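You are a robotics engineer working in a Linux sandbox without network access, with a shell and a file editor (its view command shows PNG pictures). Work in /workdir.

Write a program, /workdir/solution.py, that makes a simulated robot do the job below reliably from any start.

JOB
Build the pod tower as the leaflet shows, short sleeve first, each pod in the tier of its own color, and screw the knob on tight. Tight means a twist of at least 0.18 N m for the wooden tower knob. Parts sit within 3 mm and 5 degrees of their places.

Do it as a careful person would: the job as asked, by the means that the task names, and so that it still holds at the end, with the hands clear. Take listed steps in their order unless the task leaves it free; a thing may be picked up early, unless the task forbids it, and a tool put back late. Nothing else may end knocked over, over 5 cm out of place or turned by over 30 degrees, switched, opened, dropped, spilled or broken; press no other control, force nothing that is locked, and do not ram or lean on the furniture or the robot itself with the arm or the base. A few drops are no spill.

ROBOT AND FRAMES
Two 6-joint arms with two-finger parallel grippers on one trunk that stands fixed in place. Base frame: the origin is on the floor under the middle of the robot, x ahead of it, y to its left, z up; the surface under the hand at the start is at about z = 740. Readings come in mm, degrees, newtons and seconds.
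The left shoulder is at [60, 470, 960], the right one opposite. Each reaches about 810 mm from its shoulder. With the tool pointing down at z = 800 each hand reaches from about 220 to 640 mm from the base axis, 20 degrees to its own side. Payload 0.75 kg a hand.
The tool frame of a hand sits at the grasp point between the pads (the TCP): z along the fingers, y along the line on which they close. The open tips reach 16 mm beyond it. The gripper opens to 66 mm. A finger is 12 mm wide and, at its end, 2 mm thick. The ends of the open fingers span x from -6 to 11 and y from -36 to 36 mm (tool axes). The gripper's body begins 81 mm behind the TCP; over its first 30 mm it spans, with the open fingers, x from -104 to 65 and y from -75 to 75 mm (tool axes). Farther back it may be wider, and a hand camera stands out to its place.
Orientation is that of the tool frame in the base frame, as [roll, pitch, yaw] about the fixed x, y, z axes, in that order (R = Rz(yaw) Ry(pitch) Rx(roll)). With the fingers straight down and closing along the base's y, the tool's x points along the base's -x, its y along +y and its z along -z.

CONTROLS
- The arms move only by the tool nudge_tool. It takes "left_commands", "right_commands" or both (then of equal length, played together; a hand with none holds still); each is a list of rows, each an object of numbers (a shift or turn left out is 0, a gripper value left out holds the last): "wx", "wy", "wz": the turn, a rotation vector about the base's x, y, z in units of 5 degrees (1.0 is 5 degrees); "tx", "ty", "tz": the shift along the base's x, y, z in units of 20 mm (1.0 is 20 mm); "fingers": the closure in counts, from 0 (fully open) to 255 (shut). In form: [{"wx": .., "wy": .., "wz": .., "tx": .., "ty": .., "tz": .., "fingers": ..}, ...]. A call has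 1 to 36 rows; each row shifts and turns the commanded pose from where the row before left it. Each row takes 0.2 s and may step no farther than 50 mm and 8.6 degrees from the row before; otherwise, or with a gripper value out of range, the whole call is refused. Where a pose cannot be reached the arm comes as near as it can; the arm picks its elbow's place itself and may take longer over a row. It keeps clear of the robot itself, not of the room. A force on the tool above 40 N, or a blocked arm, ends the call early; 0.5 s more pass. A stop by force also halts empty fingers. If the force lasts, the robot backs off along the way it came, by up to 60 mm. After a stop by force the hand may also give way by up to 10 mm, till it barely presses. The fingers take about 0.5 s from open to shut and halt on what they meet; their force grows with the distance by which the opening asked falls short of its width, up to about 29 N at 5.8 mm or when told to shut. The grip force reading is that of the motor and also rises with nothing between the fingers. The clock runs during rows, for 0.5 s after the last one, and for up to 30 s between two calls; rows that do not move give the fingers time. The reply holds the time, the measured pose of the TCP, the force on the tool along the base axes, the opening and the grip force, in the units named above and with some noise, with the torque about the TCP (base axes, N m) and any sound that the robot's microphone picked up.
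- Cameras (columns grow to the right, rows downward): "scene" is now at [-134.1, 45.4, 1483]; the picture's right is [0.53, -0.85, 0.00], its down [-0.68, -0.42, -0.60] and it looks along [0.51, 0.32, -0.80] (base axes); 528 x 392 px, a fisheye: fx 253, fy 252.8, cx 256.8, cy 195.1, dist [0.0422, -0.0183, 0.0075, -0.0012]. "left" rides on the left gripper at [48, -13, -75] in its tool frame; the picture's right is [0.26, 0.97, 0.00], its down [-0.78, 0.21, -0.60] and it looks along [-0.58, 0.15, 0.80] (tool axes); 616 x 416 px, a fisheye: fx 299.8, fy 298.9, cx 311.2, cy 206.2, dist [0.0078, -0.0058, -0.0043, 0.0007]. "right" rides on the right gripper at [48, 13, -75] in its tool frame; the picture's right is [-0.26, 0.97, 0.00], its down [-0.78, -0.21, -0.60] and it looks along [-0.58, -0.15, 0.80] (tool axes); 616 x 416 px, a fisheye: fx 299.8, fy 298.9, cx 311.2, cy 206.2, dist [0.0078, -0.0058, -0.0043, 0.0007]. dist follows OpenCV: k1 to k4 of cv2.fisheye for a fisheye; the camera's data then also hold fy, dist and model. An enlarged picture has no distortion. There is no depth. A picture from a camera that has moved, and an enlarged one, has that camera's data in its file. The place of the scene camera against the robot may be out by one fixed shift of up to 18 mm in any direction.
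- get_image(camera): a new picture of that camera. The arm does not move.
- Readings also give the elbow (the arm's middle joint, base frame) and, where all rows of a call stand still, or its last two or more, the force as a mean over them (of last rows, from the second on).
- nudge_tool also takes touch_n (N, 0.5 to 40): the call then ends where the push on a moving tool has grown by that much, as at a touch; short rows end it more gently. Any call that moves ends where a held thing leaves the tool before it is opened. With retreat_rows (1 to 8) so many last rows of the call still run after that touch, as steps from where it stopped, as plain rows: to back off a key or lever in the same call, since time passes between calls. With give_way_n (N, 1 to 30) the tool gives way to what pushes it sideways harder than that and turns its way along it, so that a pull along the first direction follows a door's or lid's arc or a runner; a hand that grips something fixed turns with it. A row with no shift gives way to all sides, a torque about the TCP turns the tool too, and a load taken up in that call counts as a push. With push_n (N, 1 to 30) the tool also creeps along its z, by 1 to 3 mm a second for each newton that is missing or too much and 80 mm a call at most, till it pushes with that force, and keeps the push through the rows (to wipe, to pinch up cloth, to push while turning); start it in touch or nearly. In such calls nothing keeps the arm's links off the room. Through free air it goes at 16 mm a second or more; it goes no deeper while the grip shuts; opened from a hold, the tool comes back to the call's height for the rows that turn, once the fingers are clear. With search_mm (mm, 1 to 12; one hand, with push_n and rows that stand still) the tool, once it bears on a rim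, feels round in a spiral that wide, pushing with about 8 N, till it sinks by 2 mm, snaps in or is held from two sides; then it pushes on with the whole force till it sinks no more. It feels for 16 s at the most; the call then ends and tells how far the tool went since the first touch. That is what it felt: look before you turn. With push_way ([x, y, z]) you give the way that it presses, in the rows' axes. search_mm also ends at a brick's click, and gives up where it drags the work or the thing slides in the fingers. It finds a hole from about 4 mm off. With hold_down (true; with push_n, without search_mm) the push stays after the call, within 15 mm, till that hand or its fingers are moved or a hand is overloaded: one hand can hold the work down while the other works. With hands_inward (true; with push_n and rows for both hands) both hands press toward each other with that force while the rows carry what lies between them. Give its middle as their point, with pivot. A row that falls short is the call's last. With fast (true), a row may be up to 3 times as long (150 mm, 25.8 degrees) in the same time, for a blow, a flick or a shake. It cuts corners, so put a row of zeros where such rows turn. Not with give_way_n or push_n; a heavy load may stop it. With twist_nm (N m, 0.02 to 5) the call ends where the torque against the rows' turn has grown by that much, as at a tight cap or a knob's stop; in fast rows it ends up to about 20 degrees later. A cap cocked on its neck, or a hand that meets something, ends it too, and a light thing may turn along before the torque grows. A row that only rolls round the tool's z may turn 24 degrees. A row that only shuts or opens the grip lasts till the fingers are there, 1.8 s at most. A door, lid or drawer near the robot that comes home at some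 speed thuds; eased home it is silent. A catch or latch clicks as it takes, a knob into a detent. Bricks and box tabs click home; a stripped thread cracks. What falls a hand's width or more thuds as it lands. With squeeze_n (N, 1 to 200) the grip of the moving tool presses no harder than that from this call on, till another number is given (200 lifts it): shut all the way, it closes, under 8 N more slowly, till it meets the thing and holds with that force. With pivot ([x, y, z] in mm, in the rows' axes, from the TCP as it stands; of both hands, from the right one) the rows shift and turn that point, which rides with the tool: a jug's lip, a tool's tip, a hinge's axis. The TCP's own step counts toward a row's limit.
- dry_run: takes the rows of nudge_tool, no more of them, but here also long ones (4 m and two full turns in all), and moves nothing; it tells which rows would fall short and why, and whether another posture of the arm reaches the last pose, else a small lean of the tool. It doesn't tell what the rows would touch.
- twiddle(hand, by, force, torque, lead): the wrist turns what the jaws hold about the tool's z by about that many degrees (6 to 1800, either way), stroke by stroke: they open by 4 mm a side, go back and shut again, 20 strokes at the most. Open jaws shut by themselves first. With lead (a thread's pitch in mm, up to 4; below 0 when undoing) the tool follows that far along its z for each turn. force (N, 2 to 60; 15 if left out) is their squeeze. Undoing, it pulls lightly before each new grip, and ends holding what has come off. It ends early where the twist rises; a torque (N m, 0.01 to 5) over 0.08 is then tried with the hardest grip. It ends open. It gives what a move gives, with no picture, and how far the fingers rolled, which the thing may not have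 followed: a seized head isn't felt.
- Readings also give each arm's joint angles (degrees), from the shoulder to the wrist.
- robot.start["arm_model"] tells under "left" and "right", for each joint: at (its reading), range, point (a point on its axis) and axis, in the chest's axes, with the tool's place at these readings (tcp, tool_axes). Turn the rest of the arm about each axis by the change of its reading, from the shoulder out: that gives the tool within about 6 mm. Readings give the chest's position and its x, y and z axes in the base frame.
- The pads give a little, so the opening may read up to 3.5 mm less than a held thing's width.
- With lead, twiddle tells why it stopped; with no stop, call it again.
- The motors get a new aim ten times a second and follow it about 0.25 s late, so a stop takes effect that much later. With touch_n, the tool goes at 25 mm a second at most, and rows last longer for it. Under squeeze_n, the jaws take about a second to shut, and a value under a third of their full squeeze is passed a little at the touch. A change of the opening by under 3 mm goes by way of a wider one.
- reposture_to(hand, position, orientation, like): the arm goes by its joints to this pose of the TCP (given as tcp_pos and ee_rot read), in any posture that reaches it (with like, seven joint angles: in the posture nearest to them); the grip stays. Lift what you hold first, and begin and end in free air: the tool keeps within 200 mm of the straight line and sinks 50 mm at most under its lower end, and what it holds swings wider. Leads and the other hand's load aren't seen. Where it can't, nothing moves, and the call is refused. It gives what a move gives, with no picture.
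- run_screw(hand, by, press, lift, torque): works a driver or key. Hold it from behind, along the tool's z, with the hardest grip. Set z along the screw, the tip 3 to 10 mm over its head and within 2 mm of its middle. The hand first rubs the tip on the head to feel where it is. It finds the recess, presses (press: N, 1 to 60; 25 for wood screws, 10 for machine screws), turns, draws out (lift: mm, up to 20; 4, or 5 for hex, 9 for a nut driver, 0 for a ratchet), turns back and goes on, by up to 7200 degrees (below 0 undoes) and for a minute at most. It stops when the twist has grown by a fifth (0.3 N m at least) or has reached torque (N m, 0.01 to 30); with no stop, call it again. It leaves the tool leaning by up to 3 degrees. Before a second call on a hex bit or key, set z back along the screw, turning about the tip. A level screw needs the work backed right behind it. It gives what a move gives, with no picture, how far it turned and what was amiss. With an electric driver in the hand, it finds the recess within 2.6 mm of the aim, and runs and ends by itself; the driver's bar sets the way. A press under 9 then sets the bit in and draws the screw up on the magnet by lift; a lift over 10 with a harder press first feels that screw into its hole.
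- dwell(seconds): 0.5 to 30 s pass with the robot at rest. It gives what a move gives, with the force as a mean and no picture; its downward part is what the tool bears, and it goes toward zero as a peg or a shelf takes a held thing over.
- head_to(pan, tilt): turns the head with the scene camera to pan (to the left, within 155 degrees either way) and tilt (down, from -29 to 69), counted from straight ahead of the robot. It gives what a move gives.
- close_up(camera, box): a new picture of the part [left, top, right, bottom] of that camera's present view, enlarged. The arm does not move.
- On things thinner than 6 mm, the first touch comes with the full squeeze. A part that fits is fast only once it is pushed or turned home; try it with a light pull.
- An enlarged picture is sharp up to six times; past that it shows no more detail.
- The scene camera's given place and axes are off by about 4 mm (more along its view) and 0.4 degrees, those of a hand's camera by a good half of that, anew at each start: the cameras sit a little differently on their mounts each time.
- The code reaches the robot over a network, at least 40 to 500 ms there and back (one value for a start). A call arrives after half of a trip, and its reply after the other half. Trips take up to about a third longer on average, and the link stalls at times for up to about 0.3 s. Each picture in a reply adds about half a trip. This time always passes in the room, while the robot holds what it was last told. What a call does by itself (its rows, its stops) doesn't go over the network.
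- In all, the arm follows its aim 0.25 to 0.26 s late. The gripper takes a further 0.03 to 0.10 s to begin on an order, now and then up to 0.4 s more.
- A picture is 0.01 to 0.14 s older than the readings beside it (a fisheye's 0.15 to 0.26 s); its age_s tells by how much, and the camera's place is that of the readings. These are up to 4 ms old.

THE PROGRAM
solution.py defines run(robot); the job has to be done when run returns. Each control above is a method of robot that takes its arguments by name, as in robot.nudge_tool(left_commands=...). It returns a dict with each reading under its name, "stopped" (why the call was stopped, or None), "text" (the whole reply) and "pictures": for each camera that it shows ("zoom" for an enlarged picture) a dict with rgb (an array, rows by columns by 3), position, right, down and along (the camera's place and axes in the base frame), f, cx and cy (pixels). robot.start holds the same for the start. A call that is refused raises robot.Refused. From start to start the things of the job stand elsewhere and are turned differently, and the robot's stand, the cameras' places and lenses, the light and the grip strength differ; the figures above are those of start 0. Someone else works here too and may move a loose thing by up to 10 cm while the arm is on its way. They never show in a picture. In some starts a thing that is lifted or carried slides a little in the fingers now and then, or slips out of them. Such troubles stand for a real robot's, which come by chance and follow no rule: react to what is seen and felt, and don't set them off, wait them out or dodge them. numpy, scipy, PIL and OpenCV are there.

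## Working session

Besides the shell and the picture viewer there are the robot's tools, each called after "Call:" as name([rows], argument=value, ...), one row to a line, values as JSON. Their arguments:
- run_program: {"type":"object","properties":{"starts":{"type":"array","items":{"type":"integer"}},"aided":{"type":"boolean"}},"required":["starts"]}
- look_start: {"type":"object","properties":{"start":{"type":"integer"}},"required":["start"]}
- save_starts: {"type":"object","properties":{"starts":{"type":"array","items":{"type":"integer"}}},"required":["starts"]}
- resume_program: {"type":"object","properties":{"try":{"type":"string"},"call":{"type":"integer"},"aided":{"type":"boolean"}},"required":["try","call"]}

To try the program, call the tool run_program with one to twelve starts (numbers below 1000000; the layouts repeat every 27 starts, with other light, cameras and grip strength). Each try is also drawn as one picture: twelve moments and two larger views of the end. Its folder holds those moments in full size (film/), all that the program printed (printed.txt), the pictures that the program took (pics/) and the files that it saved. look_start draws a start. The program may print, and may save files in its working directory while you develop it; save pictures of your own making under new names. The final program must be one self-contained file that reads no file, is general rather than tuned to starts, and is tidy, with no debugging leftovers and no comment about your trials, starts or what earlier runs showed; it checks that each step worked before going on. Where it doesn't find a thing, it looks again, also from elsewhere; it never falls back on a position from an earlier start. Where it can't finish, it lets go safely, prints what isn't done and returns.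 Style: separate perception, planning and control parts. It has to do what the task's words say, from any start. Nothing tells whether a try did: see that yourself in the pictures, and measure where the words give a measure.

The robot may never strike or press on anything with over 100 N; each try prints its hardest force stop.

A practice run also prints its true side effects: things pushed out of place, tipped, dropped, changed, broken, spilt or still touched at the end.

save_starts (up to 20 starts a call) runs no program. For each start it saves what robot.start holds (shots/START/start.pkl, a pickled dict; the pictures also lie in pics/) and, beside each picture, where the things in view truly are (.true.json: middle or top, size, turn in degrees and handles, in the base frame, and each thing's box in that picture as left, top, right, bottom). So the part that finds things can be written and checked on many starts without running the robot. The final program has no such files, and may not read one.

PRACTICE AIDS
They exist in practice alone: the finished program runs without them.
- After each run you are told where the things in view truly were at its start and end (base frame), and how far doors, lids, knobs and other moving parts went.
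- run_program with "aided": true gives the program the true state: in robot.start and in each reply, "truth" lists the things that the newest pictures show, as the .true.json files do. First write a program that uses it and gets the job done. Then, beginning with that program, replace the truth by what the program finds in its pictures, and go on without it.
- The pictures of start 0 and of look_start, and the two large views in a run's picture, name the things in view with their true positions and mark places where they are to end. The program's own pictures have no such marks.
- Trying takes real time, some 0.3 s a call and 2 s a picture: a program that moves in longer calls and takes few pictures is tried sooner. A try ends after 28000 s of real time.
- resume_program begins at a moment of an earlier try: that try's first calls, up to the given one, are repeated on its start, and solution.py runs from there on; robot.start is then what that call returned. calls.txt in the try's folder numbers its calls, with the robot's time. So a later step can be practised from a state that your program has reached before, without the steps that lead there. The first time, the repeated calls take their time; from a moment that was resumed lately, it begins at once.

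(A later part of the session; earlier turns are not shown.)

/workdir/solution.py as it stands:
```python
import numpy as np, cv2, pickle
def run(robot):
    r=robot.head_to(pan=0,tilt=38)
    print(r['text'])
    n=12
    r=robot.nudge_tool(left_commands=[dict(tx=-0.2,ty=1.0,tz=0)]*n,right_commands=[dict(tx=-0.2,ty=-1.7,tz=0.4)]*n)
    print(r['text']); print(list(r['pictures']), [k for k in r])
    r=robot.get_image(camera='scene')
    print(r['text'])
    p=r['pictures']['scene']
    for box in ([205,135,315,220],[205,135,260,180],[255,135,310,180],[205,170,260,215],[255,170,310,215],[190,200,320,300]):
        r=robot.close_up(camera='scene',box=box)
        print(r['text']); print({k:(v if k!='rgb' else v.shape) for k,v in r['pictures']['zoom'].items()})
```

```bash
mkdir -p /workdir/dev; cd /workdir/dev; cat > base.py <<'E'
import numpy as np, cv2, pickle
from scipy.spatial.transform import Rotation as Rot
from scipy.optimize import least_squares

def rx(a): return Rot.from_euler('x',a,degrees=True).as_matrix()
def ry(a): return Rot.from_euler('y',a,degrees=True).as_matrix()
def rz(a): return Rot.from_euler('z',a,degrees=True).as_matrix()
def rv(v): return Rot.from_rotvec(v).as_matrix()
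def lg(R): return Rot.from_matrix(R).as_rotvec()
def pose(r,h):
    return np.array(r[h+'_tcp_pos'],float), Rot.from_euler('xyz',r[h+'_ee_rot'],degrees=True).as_matrix()
DOWN=np.diag([-1.,1,-1])
SH={'left':np.array([60,470,960.]),'right':np.array([60,-470,960.])}
def toolR(az,tilt,roll=0):
    "tool leaning outward by tilt toward azimuth az"
    return rz(az)@ry(-tilt)@DOWN@rz(roll)
def azim(h,p): return np.degrees(np.arctan2(p[1]-SH[h][1],p[0]-SH[h][0]))
class Cam:
    def __init__(s,p):
        s.p=np.array(p['position'],float)
        R=np.array([p['right'],p['down'],p['along']],float).T
        u,_,v=np.linalg.svd(R); s.R=u@v
        s.f=p['f']; s.fy=p.get('fy',p['f']); s.cx=p['cx']; s.cy=p['cy']; s.k=p.get('dist')
        s.rgb=p.get('rgb')
    def projc(s,c):
        c=np.asarray(c,float)
        if s.k is None: 
            return np.stack([s.f*c[...,0]/c[...,2]+s.cx,s.fy*c[...,1]/c[...,2]+s.cy],-1)
        r=np.hypot(c[...,0],c[...,1])+1e-12; t=np.arctan2(r,c[...,2]); k=s.k
        d=t*(1+k[0]*t**2+k[1]*t**4+k[2]*t**6+k[3]*t**8)/r
        return np.stack([s.f*c[...,0]*d+s.cx,s.fy*c[...,1]*d+s.cy],-1)
    def proj(s,P): return s.projc((np.asarray(P,float)-s.p)@s.R)
    def rayc(s,uv):
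        uv=np.asarray(uv,float); x=(uv[...,0]-s.cx)/s.f; y=(uv[...,1]-s.cy)/s.fy
        if s.k is None:
            v=np.stack([x,y,np.ones_like(x)],-1); return v/np.linalg.norm(v,axis=-1,keepdims=True)
        d=np.hypot(x,y)+1e-12; t=d.copy(); k=s.k
        for _ in range(8): t=d/(1+k[0]*t**2+k[1]*t**4+k[2]*t**6+k[3]*t**8)
        return np.stack([x/d*np.sin(t),y/d*np.sin(t),np.cos(t)],-1)
    def ray(s,uv): return s.rayc(uv)@s.R.T
    def onz(s,uv,z):
        d=s.ray(uv); return s.p+d*((z-s.p[2])/d[...,2])[...,None]
class Dev:
    def __init__(s,robot):
        s.robot=robot; s.r=robot.start; s.cmd={h:pose(s.r,h) for h in SH}; s.log=[]; s.fing={h:0 for h in SH}
    def rec(s,name,r,**kw):
        s.log.append((name,kw,{k:v for k,v in r.items() if k!='text'},{h:(s.cmd[h][0].copy(),s.cmd[h][1].copy()) for h in SH}))
        if 'left_tcp_pos' in r: s.r=r
        return r
    def rows(s,h,p,R,step=25,astep=5):
        p0,R0=s.cmd[h]; d=np.array(p,float)-p0; w=np.degrees(lg(R@R0.T))
        n=max(1,int(np.ceil(max(np.linalg.norm(d)/step,np.linalg.norm(w)/astep))))
        return [dict(tx=d[0]/n/20,ty=d[1]/n/20,tz=d[2]/n/20,wx=w[0]/n/5,wy=w[1]/n/5,wz=w[2]/n/5) for _ in range(n)]
    def move(s,h,p,R=None,step=25,astep=5,still=0,**kw):
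        if R is None: R=s.cmd[h][1]
        rows=s.rows(h,p,R,step,astep)+[dict(tx=0)]*still
        s.cmd[h]=(np.array(p,float),R)
        for i in range(0,len(rows),36):
            r=s.rec('move',s.robot.nudge_tool(**{h+'_commands':rows[i:i+36]},**kw),h=h)
            if r['stopped']: print('STOP',r['stopped']); break
        return r
    def grip(s,h,c,n=1,**kw):
        return s.rec('grip',s.robot.nudge_tool(**{h+'_commands':[dict(fingers=c)]*n},**kw),h=h)
    def img(s,c,tag=''): return Cam(s.rec('img',s.robot.get_image(camera=c),cam=c,tag=tag)['pictures'][c])
    def zoom(s,c,box,tag=''): return Cam(s.rec('zoom',s.robot.close_up(camera=c,box=[int(round(b)) for b in box]),cam=c,tag=tag)['pictures']['zoom'])
    def save(s): pickle.dump((s.robot.start,s.log),open('log.pkl','wb'))
    def err(s,h):
        p,R=pose(s.r,h); return np.round(p-s.cmd[h][0],1),np.round(np.degrees(lg(R@s.cmd[h][1].T)),1)
E
cat > e1.py <<'E'
def run(robot):
    d=Dev(robot)
    try:
        import os; print(os.getcwd(), os.path.exists('/workdir/dev/base.py'))
    except Exception as e: print(e)
    d.move('right',[300,-450,1060],DOWN)
    h='left'
    p=np.array([420,200,900.]); R=toolR(azim(h,p),0)
    d.move(h,[420,200,1000],R); print(d.err(h))
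    r=d.move(h,p,R); print(d.err(h), r['left_ft_force'])
    for i in range(4):
        r=d.move(h,p,R); print('same',d.err(h), r['left_ft_force'])
    for ax in range(3):
        for sg in (1,-1,-1,1):
            for i in range(8):
                p=p.copy(); p[ax]+=sg*1.0
                r=d.move(h,p,R); print(ax,p,r['left_tcp_pos'],*d.err(h),r['left_joint angles'], r['left_ft_force'])
    d.save()
E
cat base.py e1.py > ../solution.py
```

```text
(no output)
```

Call:
run_program(starts=[22], aided=true)

```text
start 22: the program ran to its end; ended at 88 s after 103 calls; force stops 0; side effects: none; picture: runs/005_start22/film.png
truly, at the start (base frame, mm): pod tower foot middle [549.0, 51.0, 824.0], turned 78.0 degrees; short spacer sleeve middle [288.0, 333.0, 754.0], turned 109.0 degrees; red tower tier middle [549.0, 231.0, 752.0], turned -90.0 degrees; dark roast pod middle [370.0, 460.0, 762.0], turned -122.0 degrees; dark roast pod middle [296.0, 25.0, 762.0], turned 87.0 degrees; dark roast pod middle [410.0, -199.0, 762.0], turned 163.0 degrees; dark roast pod middle [423.0, 340.0, 762.0], turned 176.0 degrees; long spacer sleeve middle [390.0, 130.0, 767.0], turned 108.0 degrees; green tower tier middle [569.0, -173.0, 752.0], turned -167.0 degrees; decaf pod middle [439.0, -107.0, 762.0], turned 122.0 degrees; decaf pod middle [295.0, 153.0, 762.0], turned -168.0 degrees; decaf pod middle [357.0, 239.0, 762.0], turned -116.0 degrees; decaf pod middle [311.0, -143.0, 762.0], turned -65.0 degrees; brass ferrule middle [357.0, 75.0, 746.0], turned 13.0 degrees; wooden tower knob middle [433.0, 24.0, 757.0], turned -70.0 degrees; leaflet middle [768.0, 4.0, 873.0], turned -86.0 degrees
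truly, at the end (base frame, mm): pod tower foot middle [549.0, 51.0, 824.0], turned 78.0 degrees; short spacer sleeve middle [288.0, 333.0, 754.0], turned 109.0 degrees; red tower tier middle [549.0, 231.0, 752.0], turned -90.0 degrees; dark roast pod middle [370.0, 460.0, 762.0], turned -122.0 degrees; dark roast pod middle [296.0, 25.0, 762.0], turned 87.0 degrees; dark roast pod middle [410.0, -199.0, 762.0], turned 163.0 degrees; dark roast pod middle [423.0, 340.0, 762.0], turned 176.0 degrees; long spacer sleeve middle [390.0, 130.0, 767.0], turned 108.0 degrees; green tower tier middle [569.0, -173.0, 752.0], turned -167.0 degrees; decaf pod middle [439.0, -107.0, 762.0], turned 122.0 degrees; decaf pod middle [295.0, 153.0, 762.0], turned -168.0 degrees; decaf pod middle [357.0, 239.0, 762.0], turned -116.0 degrees; decaf pod middle [311.0, -143.0, 762.0], turned -65.0 degrees; brass ferrule middle [357.0, 75.0, 746.0], turned 13.0 degrees; wooden tower knob middle [433.0, 24.0, 757.0], turned -70.0 degrees; whole shallot middle [322.0, -451.0, 755.0], turned -20.0 degrees
899.3] [-2.5  0.1 -2.7] [-0.1  0.5  0.1] [36.9, 22.9, 0.0, 89.4, 0.4, 68.0, -0.2] [2.6, -1.7, 0.6]
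2 [420. 200. 901.] [417.6, 200.2, 899.2] [-2.4  0.2 -1.8] [-0.1  0.5 -0. ] [36.9, 22.9, 0.0, 89.5, 0.4, 67.9, -0.2] [1.6, -0.6, 0.6]
2 [420. 200. 900.] [417.8, 200.1, 898.4] [-2.2  0.1 -1.6] [-0.2  0.4 -0. ] [36.9, 22.9, 0.0, 89.6, 0.4, 67.7, -0.2] [1.1, -1.0, 0.3]
2 [420. 200. 899.] [417.9, 200.1, 898.2] [-2.1  0.1 -0.8] [-0.3  0.3 -0. ] [36.9, 22.9, 0.0, 89.7, 0.4, 67.6, -0.2] [1.4, -1.4, 1.4]
2 [420. 200. 898.] [418.1, 199.9, 897.9] [-1.9 -0.1 -0.1] [-0.3  0.2 -0. ] [36.8, 22.9, 0.0, 89.7, 0.4, 67.4, -0.2] [1.7, -0.9, 1.9]
2 [420. 200. 897.] [418.1, 200.3, 897.6] [-1.9  0.3  0.6] [-0.3  0.2 -0. ] [36.8, 22.9, 0.0, 89.8, 0.4, 67.4, -0.2] [2.0, -2.3, 0.8]
2 [420. 200. 896.] [418.6, 200.0, 897.4] [-1.4  0.   1.4] [-0.4  0.1 -0. ] [36.8, 22.9, 0.0, 89.8, 0.4, 67.1, -0.2] [1.0, -0.1, 0.2]
2 [420. 200. 895.] [418.8, 199.4, 897.0] [-1.2 -0.6  2. ] [-0.5  0.  -0. ] [36.8, 22.9, 0.0, 89.9, 0.4, 66.9, -0.2] [0.5, -1.4, 0.2]
2 [420. 200. 894.] [418.2, 199.9, 896.0] [-1.8 -0.1  2. ] [-0.4  0.1 -0. ] [36.8, 22.9, 0.0, 90.1, 0.4, 66.8, -0.2] [-0.1, -0.9, -0.4]
2 [420. 200. 893.] [418.3, 199.8, 895.9] [-1.7 -0.2  2.9] [-0.5  0.  -0. ] [36.8, 22.9, 0.0, 90.1, 0.4, 66.7, -0.2] [0.5, -0.6, 1.4]
2 [420. 200. 892.] [418.7, 199.6, 895.7] [-1.3 -0.4  3.7] [-0.6 -0.1 -0. ] [36.8, 22.9, 0.0, 90.2, 0.4, 66.5, -0.2] [0.9, 0.2, 1.1]
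2 [420. 200. 893.] [418.6, 199.7, 895.5] [-1.4 -0.3  2.5] [-0.6 -0.1 -0. ] [36.8, 23.0, 0.0, 90.2, 0.4, 66.5, -0.2] [-0.4, -1.1, 1.0]
2 [420. 200. 894.] [418.6, 199.8, 895.3] [-1.4 -0.2  1.3] [-0.6 -0.1 -0. ] [36.8, 23.0, 0.0, 90.2, 0.4, 66.5, -0.2] [0.1, -0.1, 0.7]
2 [420. 200. 895.] [418.4, 200.0, 895.2] [-1.6  0.   0.2] [-0.5  0.  -0. ] [36.8, 23.0, 0.0, 90.2, 0.4, 66.6, -0.2] [-0.6, 1.4, -0.1]
2 [420. 200. 896.] [417.8, 200.5, 895.2] [-2.2  0.5 -0.8] [-0.4  0.2 -0. ] [36.8, 23.0, 0.0, 90.2, 0.4, 66.7, -0.2] [-0.8, 0.6, -0.3]
2 [420. 200. 897.] [417.4, 200.8, 895.2] [-2.6  0.8 -1.8] [-0.3  0.2 -0. ] [36.8, 23.0, 0.0, 90.2, 0.4, 66.9, -0.2] [-0.9, 0.6, -0.7]
2 [420. 200. 898.] [417.1, 200.8, 895.3] [-2.9  0.8 -2.7] [-0.3  0.3 -0. ] [36.8, 23.0, 0.0, 90.2, 0.4, 67.0, -0.2] [-0.6, 0.0, -0.2]
2 [420. 200. 899.] [416.7, 201.1, 895.3] [-3.3  1.1 -3.7] [-0.2  0.4 -0. ] [36.8, 23.0, 0.0, 90.2, 0.4, 67.1, -0.2] [-0.2, 0.0, -0.7]
2 [420. 200. 900.] [416.2, 201.7, 895.4] [-3.8  1.7 -4.6] [-0.   0.6 -0. ] [36.8, 23.0, 0.0, 90.2, 0.4, 67.4, -0.2] [-1.7, 0.6, 0.1]
```

```bash
cd /workdir; head -88 runs/005_start22/printed.txt; ls runs/005_start22
```

```text
/workdir/runs/005_start22 True
(array([-4.9,  2. , -0.8]), array([0.1, 0.7, 0.2]))
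(array([-1.4, -2.1,  5.4]), array([-0.5, -0.1, -0. ])) [-0.1, -0.4, 1.9]
same (array([-1.7, -2. ,  5. ]), array([-0.5, -0.1, -0. ])) [0.5, 0.4, 1.2]
same (array([-1.8, -1.9,  4.8]), array([-0.4, -0.1, -0. ])) [-0.4, 0.2, 1.0]
same (array([-1.9, -1.8,  4.6]), array([-0.4, -0.1, -0. ])) [1.3, -0.5, 1.6]
same (array([-1.8, -1.7,  4.5]), array([-0.3, -0.1, -0. ])) [0.5, -0.2, 1.1]
0 [421. 200. 900.] [418.4, 198.6, 903.4] [-2.6 -1.4  3.4] [-0.2  0.  -0. ] [37.0, 22.6, 0.0, 89.1, 0.3, 68.2, 0.0] [-0.7, 1.4, 0.6]
0 [422. 200. 900.] [419.1, 199.8, 902.3] [-2.9 -0.2  2.3] [-0.2  0.   0.1] [36.9, 22.7, 0.0, 89.1, 0.3, 68.2, -0.1] [-1.1, 0.5, 1.3]
0 [423. 200. 900.] [419.5, 200.5, 901.5] [-3.5  0.5  1.5] [-0.1  0.2  0.1] [36.8, 22.8, 0.0, 89.1, 0.3, 68.2, -0.2] [-1.2, 0.8, -0.4]
0 [424. 200. 900.] [420.0, 201.2, 900.4] [-4.   1.2  0.4] [-0.1  0.3 -0. ] [36.6, 23.0, 0.0, 89.1, 0.3, 68.1, -0.4] [-1.4, 1.2, 0.2]
0 [425. 200. 900.] [420.3, 201.9, 900.0] [-4.7  1.9  0. ] [-0.1  0.3 -0. ] [36.5, 23.1, 0.0, 89.1, 0.3, 68.1, -0.5] [-3.1, 0.8, -0.3]
0 [426. 200. 900.] [421.6, 202.7, 899.8] [-4.4  2.7 -0.2] [-0.1  0.3 -0. ] [36.3, 23.1, 0.0, 89.0, 0.3, 68.1, -0.7] [-2.9, 2.6, 0.5]
0 [427. 200. 900.] [422.7, 201.7, 900.0] [-4.3  1.7  0. ] [-0.2  0.3  0.1] [36.3, 23.3, 0.0, 88.7, 0.3, 68.1, -0.7] [-3.8, 2.2, -1.0]
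0 [428. 200. 900.] [423.6, 201.7, 900.3] [-4.4  1.7  0.3] [-0.2  0.2 -0. ] [36.3, 23.4, 0.0, 88.5, 0.3, 68.2, -0.7] [-3.4, 2.1, -0.4]
0 [427. 200. 900.] [423.8, 201.7, 900.3] [-3.2  1.7  0.3] [-0.2  0.2 -0. ] [36.3, 23.4, 0.0, 88.5, 0.3, 68.2, -0.7] [-1.8, 0.6, 0.2]
0 [426. 200. 900.] [423.8, 201.6, 900.4] [-2.2  1.6  0.4] [-0.2  0.2 -0. ] [36.3, 23.4, 0.0, 88.5, 0.3, 68.2, -0.7] [-1.3, 0.2, 0.2]
0 [425. 200. 900.] [423.8, 201.6, 900.4] [-1.2  1.6  0.4] [-0.2  0.2 -0. ] [36.3, 23.4, 0.0, 88.5, 0.3, 68.2, -0.7] [-0.4, 1.1, 0.7]
0 [424. 200. 900.] [423.9, 201.5, 900.2] [-0.1  1.5  0.2] [-0.2  0.2 -0. ] [36.3, 23.4, 0.0, 88.5, 0.3, 68.1, -0.7] [1.0, -0.8, 1.0]
0 [423. 200. 900.] [422.1, 201.4, 898.7] [-0.9  1.4 -1.3] [-0.1  0.3 -0. ] [36.4, 23.4, 0.0, 88.8, 0.3, 68.1, -0.6] [2.5, -1.2, 0.1]
0 [422. 200. 900.] [421.9, 201.4, 898.6] [-0.1  1.4 -1.4] [-0.1  0.3 -0. ] [36.5, 23.4, 0.0, 88.8, 0.3, 68.1, -0.6] [2.2, -1.3, 0.4]
0 [421. 200. 900.] [420.6, 201.8, 897.2] [-0.4  1.8 -2.8] [-0.   0.5  0.1] [36.5, 23.4, 0.0, 89.1, 0.3, 67.9, -0.5] [2.3, -0.4, 0.7]
0 [420. 200. 900.] [419.4, 202.2, 895.6] [-0.6  2.2 -4.4] [0.1 0.6 0.1] [36.6, 23.4, 0.0, 89.4, 0.3, 67.8, -0.5] [2.5, -1.8, 0.3]
0 [419. 200. 900.] [418.3, 201.7, 895.0] [-0.7  1.7 -5. ] [ 0.1  0.7 -0. ] [36.7, 23.4, 0.0, 89.6, 0.3, 67.6, -0.3] [2.3, -1.6, 0.1]
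0 [418. 200. 900.] [418.1, 201.6, 895.0] [ 0.1  1.6 -5. ] [ 0.1  0.7 -0. ] [36.7, 23.3, 0.0, 89.7, 0.3, 67.6, -0.3] [3.2, -1.5, 0.2]
0 [417. 200. 900.] [416.7, 202.1, 893.3] [-0.3  2.1 -6.7] [ 0.2  0.8 -0. ] [36.8, 23.3, 0.0, 90.0, 0.3, 67.5, -0.3] [2.7, -2.2, 0.1]
0 [416. 200. 900.] [415.0, 201.4, 892.5] [-1.   1.4 -7.5] [ 0.3  0.9 -0. ] [37.0, 23.3, 0.0, 90.2, 0.3, 67.5, -0.1] [2.4, -2.6, -0.9]
0 [415. 200. 900.] [414.5, 201.4, 892.5] [-0.5  1.4 -7.5] [ 0.3  0.9 -0. ] [37.0, 23.2, 0.0, 90.3, 0.3, 67.5, -0.1] [3.0, -2.8, -1.1]
0 [414. 200. 900.] [413.3, 202.3, 891.9] [-0.7  2.3 -8.1] [ 0.4  1.  -0. ] [37.0, 23.1, 0.0, 90.7, 0.3, 67.2, -0.1] [3.1, -2.4, -0.3]
0 [413. 200. 900.] [412.6, 201.9, 892.0] [-0.4  1.9 -8. ] [ 0.4  1.  -0. ] [37.1, 23.0, 0.0, 90.9, 0.3, 67.1, 0.0] [2.4, -2.6, -0.4]
0 [412. 200. 900.] [411.1, 202.1, 892.6] [-0.9  2.1 -7.4] [ 0.3  0.9 -0. ] [37.2, 22.7, 0.0, 91.1, 0.3, 67.1, 0.1] [3.4, -3.1, -0.1]
0 [413. 200. 900.] [410.7, 202.4, 892.6] [-2.3  2.4 -7.4] [ 0.3  0.9 -0. ] [37.2, 22.6, 0.0, 91.3, 0.4, 67.1, 0.1] [3.4, -1.9, -0.2]
0 [414. 200. 900.] [410.6, 202.4, 892.7] [-3.4  2.4 -7.3] [ 0.3  0.9 -0. ] [37.2, 22.6, 0.0, 91.3, 0.4, 67.1, 0.1] [1.8, -1.6, -1.0]
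0 [415. 200. 900.] [410.6, 202.4, 892.8] [-4.4  2.4 -7.2] [ 0.3  0.9 -0. ] [37.2, 22.6, 0.0, 91.3, 0.4, 67.1, 0.1] [0.3, -0.7, 0.1]
0 [416. 200. 900.] [410.7, 202.4, 893.0] [-5.3  2.4 -7. ] [ 0.3  0.9 -0. ] [37.2, 22.6, 0.0, 91.3, 0.4, 67.1, 0.1] [0.1, -0.4, -0.6]
0 [417. 200. 900.] [411.1, 202.1, 893.6] [-5.9  2.1 -6.4] [ 0.2  0.8 -0. ] [37.2, 22.6, 0.0, 91.2, 0.4, 67.1, 0.1] [-0.4, -0.1, -1.8]
0 [418. 200. 900.] [412.2, 201.9, 895.0] [-5.8  1.9 -5. ] [ 0.2  0.7 -0. ] [37.1, 22.5, 0.0, 90.9, 0.4, 67.3, 0.0] [-1.4, 1.3, -1.6]
0 [419. 200. 900.] [413.4, 201.6, 896.2] [-5.6  1.6 -3.8] [ 0.1  0.6 -0. ] [37.0, 22.5, 0.0, 90.7, 0.4, 67.4, -0.1] [-2.1, 1.3, -0.5]
0 [420. 200. 900.] [415.1, 201.4, 898.1] [-4.9  1.4 -1.9] [-0.1  0.4 -0. ] [36.9, 22.5, 0.0, 90.3, 0.4, 67.6, -0.1] [-2.5, 1.7, -0.5]
1 [420. 201. 900.] [415.8, 201.9, 898.4] [-4.2  0.9 -1.6] [-0.1  0.4 -0. ] [36.8, 22.5, 0.0, 90.2, 0.4, 67.6, -0.2] [-1.7, 0.3, 0.2]
1 [420. 202. 900.] [416.9, 203.2, 898.4] [-3.1  1.2 -1.6] [-0.1  0.4  0.1] [36.6, 22.5, 0.0, 90.2, 0.4, 67.6, -0.4] [-0.9, 0.0, 0.5]
1 [420. 203. 900.] [417.2, 203.6, 898.4] [-2.8  0.6 -1.6] [-0.1  0.4  0.1] [36.6, 22.5, 0.0, 90.2, 0.4, 67.6, -0.5] [0.7, 0.0, 0.0]
1 [420. 204. 900.] [417.8, 204.4, 898.3] [-2.2  0.4 -1.7] [-0.2  0.4  0.1] [36.4, 22.5, 0.0, 90.2, 0.4, 67.5, -0.6] [1.9, -1.0, 0.8]
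1 [420. 205. 900.] [417.6, 205.4, 897.2] [-2.4  0.4 -2.8] [-0.1  0.5 -0. ] [36.3, 22.5, 0.0, 90.5, 0.4, 67.4, -0.7] [1.9, -2.0, 0.8]
1 [420. 206. 900.] [417.5, 205.8, 897.0] [-2.5 -0.2 -3. ] [-0.1  0.6  0.1] [36.3, 22.5, 0.0, 90.5, 0.4, 67.3, -0.7] [1.6, -1.4, 0.6]
1 [420. 207. 900.] [417.5, 205.9, 896.6] [-2.5 -1.1 -3.4] [-0.1  0.6  0.1] [36.3, 22.5, 0.0, 90.7, 0.4, 67.2, -0.8] [1.9, -2.1, 0.8]
1 [420. 208. 900.] [417.9, 207.7, 895.9] [-2.1 -0.3 -4.1] [-0.   0.6 -0. ] [36.1, 22.5, 0.0, 90.8, 0.4, 67.2, -1.0] [1.9, -1.8, 0.1]
1 [420. 207. 900.] [417.9, 207.8, 895.9] [-2.1  0.8 -4.1] [-0.   0.6 -0. ] [36.1, 22.5, 0.0, 90.8, 0.4, 67.2, -1.0] [2.0, -1.8, 0.5]
1 [420. 206. 900.] [417.8, 207.8, 895.9] [-2.2  1.8 -4.1] [-0.   0.6  0.1] [36.1, 22.5, 0.0, 90.8, 0.4, 67.2, -1.0] [1.7, -1.7, -0.1]
1 [420. 205. 900.] [417.7, 207.7, 895.9] [-2.3  2.7 -4.1] [-0.   0.6  0.1] [36.1, 22.5, 0.0, 90.8, 0.4, 67.2, -0.9] [-0.1, -0.5, -1.6]
1 [420. 204. 900.] [417.7, 207.7, 895.9] [-2.3  3.7 -4.1] [-0.   0.6  0.1] [36.1, 22.5, 0.0, 90.8, 0.4, 67.2, -0.9] [0.2, -0.1, -0.3]
1 [420. 203. 900.] [416.7, 206.9, 896.3] [-3.3  3.9 -3.7] [-0.   0.6  0.1] [36.3, 22.5, 0.0, 90.8, 0.4, 67.3, -0.8] [-1.3, 2.0, -0.7]
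1 [420. 202. 900.] [416.7, 206.4, 896.6] [-3.3  4.4 -3.4] [-0.   0.6  0.1] [36.3, 22.5, 0.0, 90.7, 0.4, 67.3, -0.7] [-2.2, 1.2, -0.1]
1 [420. 201. 900.] [416.1, 205.2, 896.8] [-3.9  4.2 -3.2] [-0.1  0.6  0.1] [36.5, 22.5, 0.0, 90.7, 0.4, 67.3, -0.6] [-1.2, 0.9, -0.6]
1 [420. 200. 900.] [415.9, 203.4, 897.2] [-4.1  3.4 -2.8] [-0.1  0.5  0.1] [36.7, 22.5, 0.0, 90.5, 0.4, 67.4, -0.4] [-2.2, 1.6, -0.8]
1 [420. 199. 900.] [417.1, 201.8, 899.3] [-2.9  2.8 -0.7] [-0.3  0.2  0.1] [36.7, 22.5, 0.0, 90.2, 0.4, 67.4, -0.3] [-2.8, 1.5, -0.1]
1 [420. 198. 900.] [416.9, 200.7, 899.3] [-3.1  2.7 -0.7] [-0.3  0.2 -0. ] [36.9, 22.6, 0.0, 90.0, 0.4, 67.5, -0.2] [-2.1, 2.2, 0.5]
1 [420. 197. 900.] [417.2, 200.4, 899.5] [-2.8  3.4 -0.5] [-0.3  0.2 -0. ] [36.9, 22.6, 0.0, 89.8, 0.4, 67.6, -0.2] [-2.6, 1.8, 0.6]
1 [420. 196. 900.] [416.6, 199.7, 899.7] [-3.4  3.7 -0.3] [-0.3  0.2 -0. ] [37.0, 22.7, 0.0, 89.8, 0.4, 67.6, -0.1] [-2.1, 1.8, 0.6]
1 [420. 195. 900.] [416.4, 198.0, 899.9] [-3.6  3.  -0.1] [-0.3  0.2 -0. ] [37.2, 22.8, 0.0, 89.5, 0.4, 67.8, 0.1] [-2.8, 2.0, -0.3]
1 [420. 194. 900.] [417.1, 196.8, 899.1] [-2.9  2.8 -0.9] [-0.3  0.3 -0. ] [37.3, 23.1, 0.0, 89.3, 0.4, 67.8, 0.2] [-2.2, 3.0, 0.3]
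1 [420. 193. 900.] [416.4, 196.0, 899.2] [-3.6  3.  -0.8] [-0.3  0.3 -0. ] [37.4, 23.1, 0.0, 89.2, 0.4, 67.8, 0.3] [-2.0, 1.5, 0.0]
1 [420. 192. 900.] [416.5, 195.7, 899.7] [-3.5  3.7 -0.3] [-0.3  0.3 -0. ] [37.4, 23.1, 0.0, 89.1, 0.4, 68.0, 0.3] [-3.2, 2.2, -0.2]
1 [420. 193. 900.] [416.7, 195.6, 899.8] [-3.3  2.6 -0.2] [-0.3  0.3 -0. ] [37.4, 23.1, 0.0, 89.0, 0.4, 68.0, 0.3] [-1.9, 1.8, -0.2]
1 [420. 194. 900.] [416.7, 195.6, 899.8] [-3.3  1.6 -0.2] [-0.3  0.3 -0. ] [37.4, 23.1, 0.0, 89.0, 0.4, 68.0, 0.3] [-0.5, -0.1, 0.5]
1 [420. 195. 900.] [416.8, 195.6, 899.8] [-3.2  0.6 -0.2] [-0.3  0.3 -0. ] [37.4, 23.1, 0.0, 89.0, 0.4, 68.0, 0.3] [-0.1, 1.3, -0.5]
1 [420. 196. 900.] [417.2, 196.2, 899.6] [-2.8  0.2 -0.4] [-0.3  0.3 -0. ] [37.3, 23.1, 0.0, 89.0, 0.4, 68.0, 0.2] [1.2, -1.4, 1.0]
1 [420. 197. 900.] [417.3, 196.4, 899.6] [-2.7 -0.6 -0.4] [-0.3  0.3 -0. ] [37.3, 23.1, 0.0, 89.0, 0.4, 68.0, 0.2] [0.0, -0.5, 0.6]
1 [420. 198. 900.] [418.0, 197.5, 899.3] [-2.  -0.5 -0.7] [-0.3  0.3 -0. ] [37.1, 23.1, 0.0, 89.1, 0.4, 67.9, 0.0] [1.8, -1.7, 0.0]
1 [420. 199. 900.] [417.3, 198.7, 898.4] [-2.7 -0.3 -1.6] [-0.1  0.5 -0. ] [37.0, 23.1, 0.0, 89.3, 0.4, 67.9, 0.0] [1.9, -1.3, 1.3]
1 [420. 200. 900.] [417.8, 199.3, 898.2] [-2.2 -0.7 -1.8] [-0.1  0.5 -0. ] [36.9, 23.1, 0.0, 89.3, 0.4, 67.9, -0.1] [1.3, -0.7, -0.1]
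2 [420. 200. 901.] [417.8, 199.4, 898.2] [-2.2 -0.6 -2.8] [-0.1  0.5 -0. ] [36.9, 23.1, 0.0, 89.4, 0.4, 67.9, -0.1] [1.3, 0.3, -0.2]
2 [420. 200. 902.] [417.7, 199.5, 898.1] [-2.3 -0.5 -3.9] [-0.1  0.5 -0. ] [36.9, 23.1, 0.0, 89.4, 0.4, 67.9, -0.1] [1.6, -1.4, 0.3]
2 [420. 200. 903.] [417.6, 199.6, 898.1] [-2.4 -0.4 -4.9] [-0.1  0.5 -0. ] [36.9, 23.1, 0.0, 89.4, 0.4, 67.9, -0.2] [1.8, -1.2, -0.3]
2 [420. 200. 904.] [417.4, 199.8, 898.2] [-2.6 -0.2 -5.8] [-0.1  0.6 -0. ] [36.9, 23.1, 0.0, 89.4, 0.4, 68.0, -0.2] [1.3, -1.7, -1.3]
2 [420. 200. 905.] [417.0, 200.2, 898.2] [-3.   0.2 -6.8] [-0.   0.6 -0. ] [36.9, 23.0, 0.0, 89.4, 0.4, 68.1, -0.2] [1.1, -1.3, -0.1]
2 [420. 200. 906.] [416.4, 200.8, 898.5] [-3.6  0.8 -7.5] [ 0.2  0.9 -0. ] [36.9, 23.0, 0.0, 89.4, 0.4, 68.4, -0.2] [-0.1, -0.9, -1.7]
2 [420. 200. 907.] [416.0, 201.1, 898.7] [-4.   1.1 -8.3] [ 0.2  1.  -0. ] [36.9, 23.0, 0.0, 89.4, 0.4, 68.5, -0.2] [1.2, 0.7, -0.9]
2 [420. 200. 908.] [416.0, 201.1, 898.9] [-4.   1.1 -9.1] [ 0.2  1.  -0. ] [36.9, 23.0, 0.0, 89.4, 0.4, 68.5, -0.2] [1.2, -0.5, -0.6]
2 [420. 200. 907.] [416.1, 201.1, 899.0] [-3.9  1.1 -8. ] [ 0.2  1.  -0. ] [36.9, 23.0, 0.0, 89.4, 0.4, 68.5, -0.2] [0.4, -1.8, -0.4]
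2 [420. 200. 906.] [416.2, 201.2, 899.3] [-3.8  1.2 -6.7] [ 0.2  1.  -0. ] [36.9, 23.0, 0.0, 89.4, 0.4, 68.5, -0.2] [1.0, 0.7, -0.7]
2 [420. 200. 905.] [416.4, 201.1, 899.3] [-3.6  1.1 -5.7] [ 0.2  0.9 -0. ] [36.9, 23.0, 0.0, 89.4, 0.4, 68.5, -0.2] [1.4, -2.5, 0.9]
2 [420. 200. 904.] [416.4, 201.1, 899.4] [-3.6  1.1 -4.6] [ 0.2  0.9 -0. ] [36.9, 22.9, 0.0, 89.4, 0.4, 68.5, -0.2] [0.0, -0.7, 0.0]
2 [420. 200. 903.] [417.0, 200.5, 899.3] [-3.   0.5 -3.7] [-0.   0.6 -0. ] [36.9, 22.9, 0.0, 89.4, 0.4, 68.2, -0.2] [1.9, -2.2, 0.5]
2 [420. 200. 902.] [417.5, 200.1, 899.3] [-2.5  0.1 -2.7] [-0.1  0.5  0.1] [36.9, 22.9, 0.0, 89.4, 0.4, 68.0, -0.2] [2.6, -1.7, 0.6]
2 [420. 200. 901.] [417.6, 200.2, 899.2] [-2.4  0.2 -1.8] [-0.1  0.5 -0. ] [36.9, 22.9, 0.0, 89.5, 0.4, 67.9, -0.2] [1.6, -0.6, 0.6]
2 [420. 200. 900.] [417.8, 200.1, 898.4] [-2.2  0.1 -1.6] [-0.2  0.4 -0. ] [36.9, 22.9, 0.0, 89.6, 0.4, 67.7, -0.2] [1.1, -1.0, 0.3]
2 [420. 200. 899.] [417.9, 200.1, 898.2] [-2.1  0.1 -0.8] [-0.3  0.3 -0. ] [36.9, 22.9, 0.0, 89.7, 0.4, 67.6, -0.2] [1.4, -1.4, 1.4]
calls.txt
film
film.png
log.pkl
pics
printed.txt
solution.py
```

```bash
cd /workdir/dev; cat >> base.py <<'E'
CAMPOS={'left':np.array([48,-13,-75.]),'right':np.array([48,13,-75.])}
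def look_pose(h,P,tilt,dist,roll=0,az=None):
    P=np.array(P,float)
    R=toolR(azim(h,P) if az is None else az,tilt,roll)
    u=-CAMPOS[h]/np.linalg.norm(CAMPOS[h])
    return P-R@u*dist,R
def thing(r,name,i=0):
    return [t for t in r['truth'] if t['name']==name][i]
E
cat > e2.py <<'E'
def run(robot):
    d=Dev(robot)
    print(robot.start['truth'])
    d.move('right',[300,-450,1060],DOWN)
    h='left'
    def see(P,tilt,dist,sizes,tag,az=None):
        p,R=look_pose(h,P,tilt,dist,az=az)
        q=d.cmd[h][0].copy(); q[2]=max(q[2],960); d.move(h,q)
        q=p.copy(); q[2]=max(q[2],960); d.move(h,q,R)
        d.move(h,p,R,still=2); print(tag,d.err(h))
        c=d.img(h,tag); uv=c.proj(P)
        for s in sizes:
            d.zoom(h,[uv[0]-s,max(0,uv[1]-s),uv[0]+s,min(415,uv[1]+s)],tag)
    see([390,130,780],-20,70,[80],'sleeve top')
    see([390,130,780],30,90,[80],'sleeve side')
    see([357,75,750],-20,80,[60],'ferrule')
    see([433,24,760],30,90,[70],'knob')
    see([357,239,770],30,90,[80],'pod')
    see([549,231,755],20,120,[130,50],'tier')
    see([549,51,900],20,70,[60],'stud')
    see([549,51,830],45,170,[140],'post')
    d.save()
E
cat base.py e2.py > ../solution.py
```

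```text
(no output)
```

Call:
run_program(starts=[22], aided=true)

```text
start 22: the program ran to its end; ended at 54 s after 42 calls; force stops 0; side effects: none; picture: runs/006_start22/film.png
truly, at the start (base frame, mm): pod tower foot middle [549.0, 51.0, 824.0], turned 78.0 degrees; short spacer sleeve middle [288.0, 333.0, 754.0], turned 109.0 degrees; red tower tier middle [549.0, 231.0, 752.0], turned -90.0 degrees; dark roast pod middle [370.0, 460.0, 762.0], turned -122.0 degrees; dark roast pod middle [296.0, 25.0, 762.0], turned 87.0 degrees; dark roast pod middle [410.0, -199.0, 762.0], turned 163.0 degrees; dark roast pod middle [423.0, 340.0, 762.0], turned 176.0 degrees; long spacer sleeve middle [390.0, 130.0, 767.0], turned 108.0 degrees; green tower tier middle [569.0, -173.0, 752.0], turned -167.0 degrees; decaf pod middle [439.0, -107.0, 762.0], turned 122.0 degrees; decaf pod middle [295.0, 153.0, 762.0], turned -168.0 degrees; decaf pod middle [357.0, 239.0, 762.0], turned -116.0 degrees; decaf pod middle [311.0, -143.0, 762.0], turned -65.0 degrees; brass ferrule middle [357.0, 75.0, 746.0], turned 13.0 degrees; wooden tower knob middle [433.0, 24.0, 757.0], turned -70.0 degrees; leaflet middle [768.0, 4.0, 873.0], turned -86.0 degrees
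truly, at the end (base frame, mm): pod tower foot middle [549.0, 51.0, 824.0], turned 78.0 degrees; short spacer sleeve middle [288.0, 333.0, 754.0], turned 109.0 degrees; red tower tier middle [549.0, 231.0, 752.0], turned -90.0 degrees; dark roast pod middle [370.0, 460.0, 762.0], turned -122.0 degrees; dark roast pod middle [296.0, 25.0, 762.0], turned 87.0 degrees; dark roast pod middle [410.0, -199.0, 762.0], turned 163.0 degrees; dark roast pod middle [423.0, 340.0, 762.0], turned 176.0 degrees; long spacer sleeve middle [390.0, 130.0, 767.0], turned 108.0 degrees; green tower tier middle [569.0, -173.0, 752.0], turned -167.0 degrees; decaf pod middle [439.0, -107.0, 762.0], turned 122.0 degrees; decaf pod middle [295.0, 153.0, 762.0], turned -168.0 degrees; decaf pod middle [357.0, 239.0, 762.0], turned -116.0 degrees; decaf pod middle [311.0, -143.0, 762.0], turned -65.0 degrees; brass ferrule middle [357.0, 75.0, 746.0], turned 13.0 degrees; wooden tower knob middle [433.0, 24.0, 757.0], turned -70.0 degrees; whole shallot middle [322.0, -451.0, 755.0], turned -20.0 degrees
68.0]}, {'name': 'red tower tier', 'centre': [549.0, 231.0, 752.0], 'size': [122.0, 122.0, 24.0], 'yaw': -90.0, 'tilt': 0, 'foot_top_z': [740.0, 764.0]}, {'name': 'dark roast pod', 'centre': [370.0, 460.0, 762.0], 'size': [46.0, 46.0, 44.0], 'yaw': -122.0, 'tilt': 0, 'foot_top_z': [740.0, 784.0]}, {'name': 'dark roast pod', 'centre': [296.0, 25.0, 762.0], 'size': [46.0, 46.0, 44.0], 'yaw': 87.0, 'tilt': 0, 'foot_top_z': [740.0, 784.0]}, {'name': 'dark roast pod', 'centre': [410.0, -199.0, 762.0], 'size': [46.0, 46.0, 44.0], 'yaw': 163.0, 'tilt': 0, 'foot_top_z': [740.0, 784.0]}, {'name': 'dark roast pod', 'centre': [423.0, 340.0, 762.0], 'size': [46.0, 46.0, 44.0], 'yaw': 176.0, 'tilt': 0, 'foot_top_z':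 [740.0, 784.0]}, {'name': 'long spacer sleeve', 'centre': [390.0, 130.0, 767.0], 'size': [21.0, 21.0, 54.0], 'yaw': 108.0, 'tilt': 0, 'foot_top_z': [740.0, 794.0]}, {'name': 'green tower tier', 'centre': [569.0, -173.0, 752.0], 'size': [122.0, 122.0, 24.0], 'yaw': -167.0, 'tilt': 0, 'foot_top_z': [740.0, 764.0]}, {'name': 'decaf pod', 'centre': [439.0, -107.0, 762.0], 'size': [46.0, 46.0, 44.0], 'yaw': 122.0, 'tilt': 0, 'foot_top_z': [740.0, 784.0]}, {'name': 'decaf pod', 'centre': [295.0, 153.0, 762.0], 'size': [46.0, 46.0, 44.0], 'yaw': -168.0, 'tilt': 0, 'foot_top_z': [740.0, 784.0]}, {'name': 'decaf pod', 'centre': [357.0, 239.0, 762.0], 'size': [46.0, 46.0, 44.0], 'yaw': -116.0, 'tilt': 0, 'foot_top_z': [740.0, 784.0]}, {'name': 'decaf pod', 'centre': [311.0, -143.0, 762.0], 'size': [46.0, 46.0, 44.0], 'yaw': -65.0, 'tilt': 0, 'foot_top_z': [740.0, 784.0]}, {'name': 'brass ferrule', 'centre': [357.0, 75.0, 746.0], 'size': [28.0, 28.0, 12.0], 'yaw': 13.0, 'tilt': 0, 'foot_top_z': [740.0, 752.0]}, {'name': 'wooden tower knob', 'centre': [433.0, 24.0, 757.0], 'size': [34.0, 34.0, 34.0], 'yaw': -70.0, 'tilt': 0, 'foot_top_z': [740.0, 774.0]}, {'name': 'leaflet', 'centre': [768.0, 4.0, 873.0], 'size': [420.0, 193.0, 265.0], 'yaw': -86.0, 'tilt': 0, 'foot_top_z': [740.0, 1005.0]}]
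sleeve top (array([-0.3, -0.1,  4.3]), array([-0.6, -0.1,  0.6]))
sleeve side (array([0.3, 0.6, 4.1]), array([-0.6, -0.1,  0.1]))
ferrule (array([0.1, 0.7, 4.2]), array([-0.6, -0.1,  0.4]))
knob (array([0.8, 0.3, 2.4]), array([-0.6, -0.1,  0.1]))
pod (array([ 0.7,  1.3, 27.6]), array([-0.8, -0. , -0.1]))
tier (array([ 0.4,  0.7, 25.8]), array([-0.7, -0.1, -0.4]))
stud (array([-0. ,  1.9, 22.1]), array([-0.4,  0.4, -0.3]))
post (array([ 1.2,  2.7, 31.5]), array([-0.6,  0.7,  0.2]))
```

```bash
cd /workdir; cat > tile.py <<'E'
import sys,cv2,numpy as np,os
out=sys.argv[1]; n=int(sys.argv[2]); W=int(sys.argv[3]); fs=sys.argv[4:]
ims=[]
for f in fs:
    im=cv2.imread(f); s=W/im.shape[1]; im=cv2.resize(im,None,fx=s,fy=s,interpolation=cv2.INTER_AREA if s<1 else cv2.INTER_CUBIC)[:, :W]
    cv2.putText(im,os.path.basename(f)[:-4],(4,14),0,0.5,(0,255,255),1); ims.append(im)
H=max(i.shape[0] for i in ims)
ims=[cv2.copyMakeBorder(i,0,H-i.shape[0],0,W-i.shape[1],0) for i in ims]
while len(ims)%n: ims.append(ims[0]*0)
cv2.imwrite(out,np.vstack([np.hstack(ims[i:i+n]) for i in range(0,len(ims),n)]))
E
python3 tile.py m1.png 3 600 runs/006_start22/pics/*zoom.png; python3 tile.py m2.png 3 500 runs/006_start22/pics/0*[1-9]*_left.png; python3 -c "
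import pickle,numpy as np
s,l=pickle.load(open('runs/006_start22/log.pkl','rb'))
for n,kw,r,c in l:
    if n=='move': print(r['t'],r['left_tcp_pos'],c['left'][0].round(1),r['left_joint angles'],r['stopped'],[k for k in r if k not in l[0][2]])
"
```

```text
4.0 [396.5, 315.6, 1083.7] [ 396.7  315.6 1083.6] [24.7, 2.9, 0.0, 82.0, -0.1, 96.1, 24.6] None []
4.8 [396.5, 315.6, 1083.8] [ 396.7  315.6 1083.6] [24.7, 2.9, 0.0, 82.0, -0.1, 96.1, 24.6] None ['left_mean force', 'right_mean force', "left joints allow a turn about the tool's z of"]
7.4 [370.5, 135.6, 959.2] [372.2 133.8 960. ] [46.8, 36.2, 0.0, 57.5, 0.8, 106.2, 1.3] None ["left joints allow a turn about the tool's z of"]
9.4 [371.9, 133.7, 851.9] [372.2 133.8 847.6] [46.8, 41.7, 0.0, 68.6, 0.8, 89.2, 1.2] None ['left_mean force', 'right_mean force', "left joints allow a turn about the tool's z of"]
11.3 [370.4, 135.1, 945.2] [372.2 133.8 960. ] [46.8, 37.9, 0.0, 57.6, 0.8, 106.1, 1.3] None ["left joints allow a turn about the tool's z of"]
14.1 [325.8, 178.3, 957.4] [325.6 177.7 960. ] [48.0, -6.0, 0.0, 122.3, -1.2, 34.4, 2.9] None ["left joints allow a turn about the tool's z of"]
16.3 [325.9, 178.3, 825.1] [325.6 177.7 821. ] [48.1, 11.8, 0.0, 132.8, -9.9, 5.1, 11.9] None ['left_mean force', 'right_mean force', "left joints allow a turn about the tool's z of"]
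18.4 [324.2, 181.5, 952.0] [325.6 177.7 960. ] [47.9, -5.9, 0.0, 123.2, -1.3, 33.8, 2.7] None ["left joints allow a turn about the tool's z of"]
21.2 [336.6, 84.8, 958.2] [337.4  81.9 960. ] [54.0, 41.3, 0.0, 48.8, 0.7, 110.0, 1.4] None ["left joints allow a turn about the tool's z of"]
23.4 [337.5, 82.6, 831.4] [337.4  81.9 827.2] [54.1, 47.2, 0.0, 62.3, 0.7, 90.0, 1.1] None ['left_mean force', 'right_mean force', "left joints allow a turn about the tool's z of"]
25.5 [336.5, 84.4, 944.3] [337.4  81.9 960. ] [54.1, 43.2, 0.0, 48.4, 0.7, 110.2, 1.1] None ["left joints allow a turn about the tool's z of"]
28.3 [371.2, 77.2, 950.4] [372.3  76.3 960. ] [51.8, 13.3, 0.0, 98.8, -0.7, 39.1, 1.9] None ["left joints allow a turn about the tool's z of"]
30.7 [373.1, 76.6, 803.4] [372.3  76.3 801. ] [51.7, 28.7, 0.0, 108.1, -2.4, 12.8, 3.9] None ['left_mean force', 'right_mean force', "left joints allow a turn about the tool's z of"]
33.0 [369.4, 79.1, 943.3] [372.3  76.3 960. ] [51.9, 13.5, 0.0, 99.9, -1.1, 38.2, 2.4] None ["left joints allow a turn about the tool's z of"]
35.5 [288.8, 276.6, 961.8] [286.6 277.3 960. ] [41.2, -25.3, 0.0, 139.3, -2.4, 36.1, 4.4] None ["left joints allow a turn about the tool's z of"]
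37.4 [287.3, 278.6, 838.6] [286.6 277.3 811. ] [40.7, -4.6, 0.0, 152.2, -23.8, 2.2, 26.3] None ['left hand out of reach, approached as far as the arm can', "left joints allow a turn about the tool's z of"]
39.5 [283.1, 280.8, 977.1] [286.6 277.3 960. ] [41.2, -27.6, 0.0, 137.4, -2.0, 41.3, 4.4] None ["left joints allow a turn about the tool's z of"]
41.5 [451.5, 260.5, 978.9] [456.6 256.9 960. ] [28.2, 5.7, 0.0, 100.9, -0.2, 53.7, 1.9] None ["left joints allow a turn about the tool's z of"]
43.7 [457.0, 257.6, 852.9] [456.6 256.9 827.1] [28.2, 17.5, 0.0, 111.3, -0.2, 30.8, 1.9] None ['left_mean force', 'right_mean force', "left joints allow a turn about the tool's z of"]
46.0 [453.9, 259.7, 969.5] [456.6 256.9 960. ] [28.2, 7.3, 0.0, 100.4, -0.2, 53.9, 1.9] None ["left joints allow a turn about the tool's z of"]
48.2 [498.0, 83.2, 976.5] [500.6  79.1 960. ] [41.3, 34.4, 0.0, 57.3, 0.4, 69.1, 0.5] None ["left joints allow a turn about the tool's z of"]
49.4 [500.6, 81.0, 964.2] [500.6  79.1 942.1] [41.3, 34.9, 0.0, 58.9, 0.4, 66.4, 0.4] None ['left_mean force', 'right_mean force', "left joints allow a turn about the tool's z of"]
50.5 [499.2, 82.0, 974.8] [500.6  79.1 960. ] [41.3, 34.9, 0.0, 56.8, 0.4, 69.2, 0.4] None ["left joints allow a turn about the tool's z of"]
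52.3 [408.7, 140.0, 973.7] [408.3 139.3 960. ] [44.4, 3.2, 0.0, 114.3, -7.1, 19.0, 9.6] None ["left joints allow a turn about the tool's z of"]
53.8 [409.5, 142.0, 897.6] [408.3 139.3 866.1] [44.0, 11.4, 0.0, 121.2, -37.3, 3.1, 40.4] None ['left hand out of reach, approached as far as the arm can', "left joints allow a turn about the tool's z of"]
```

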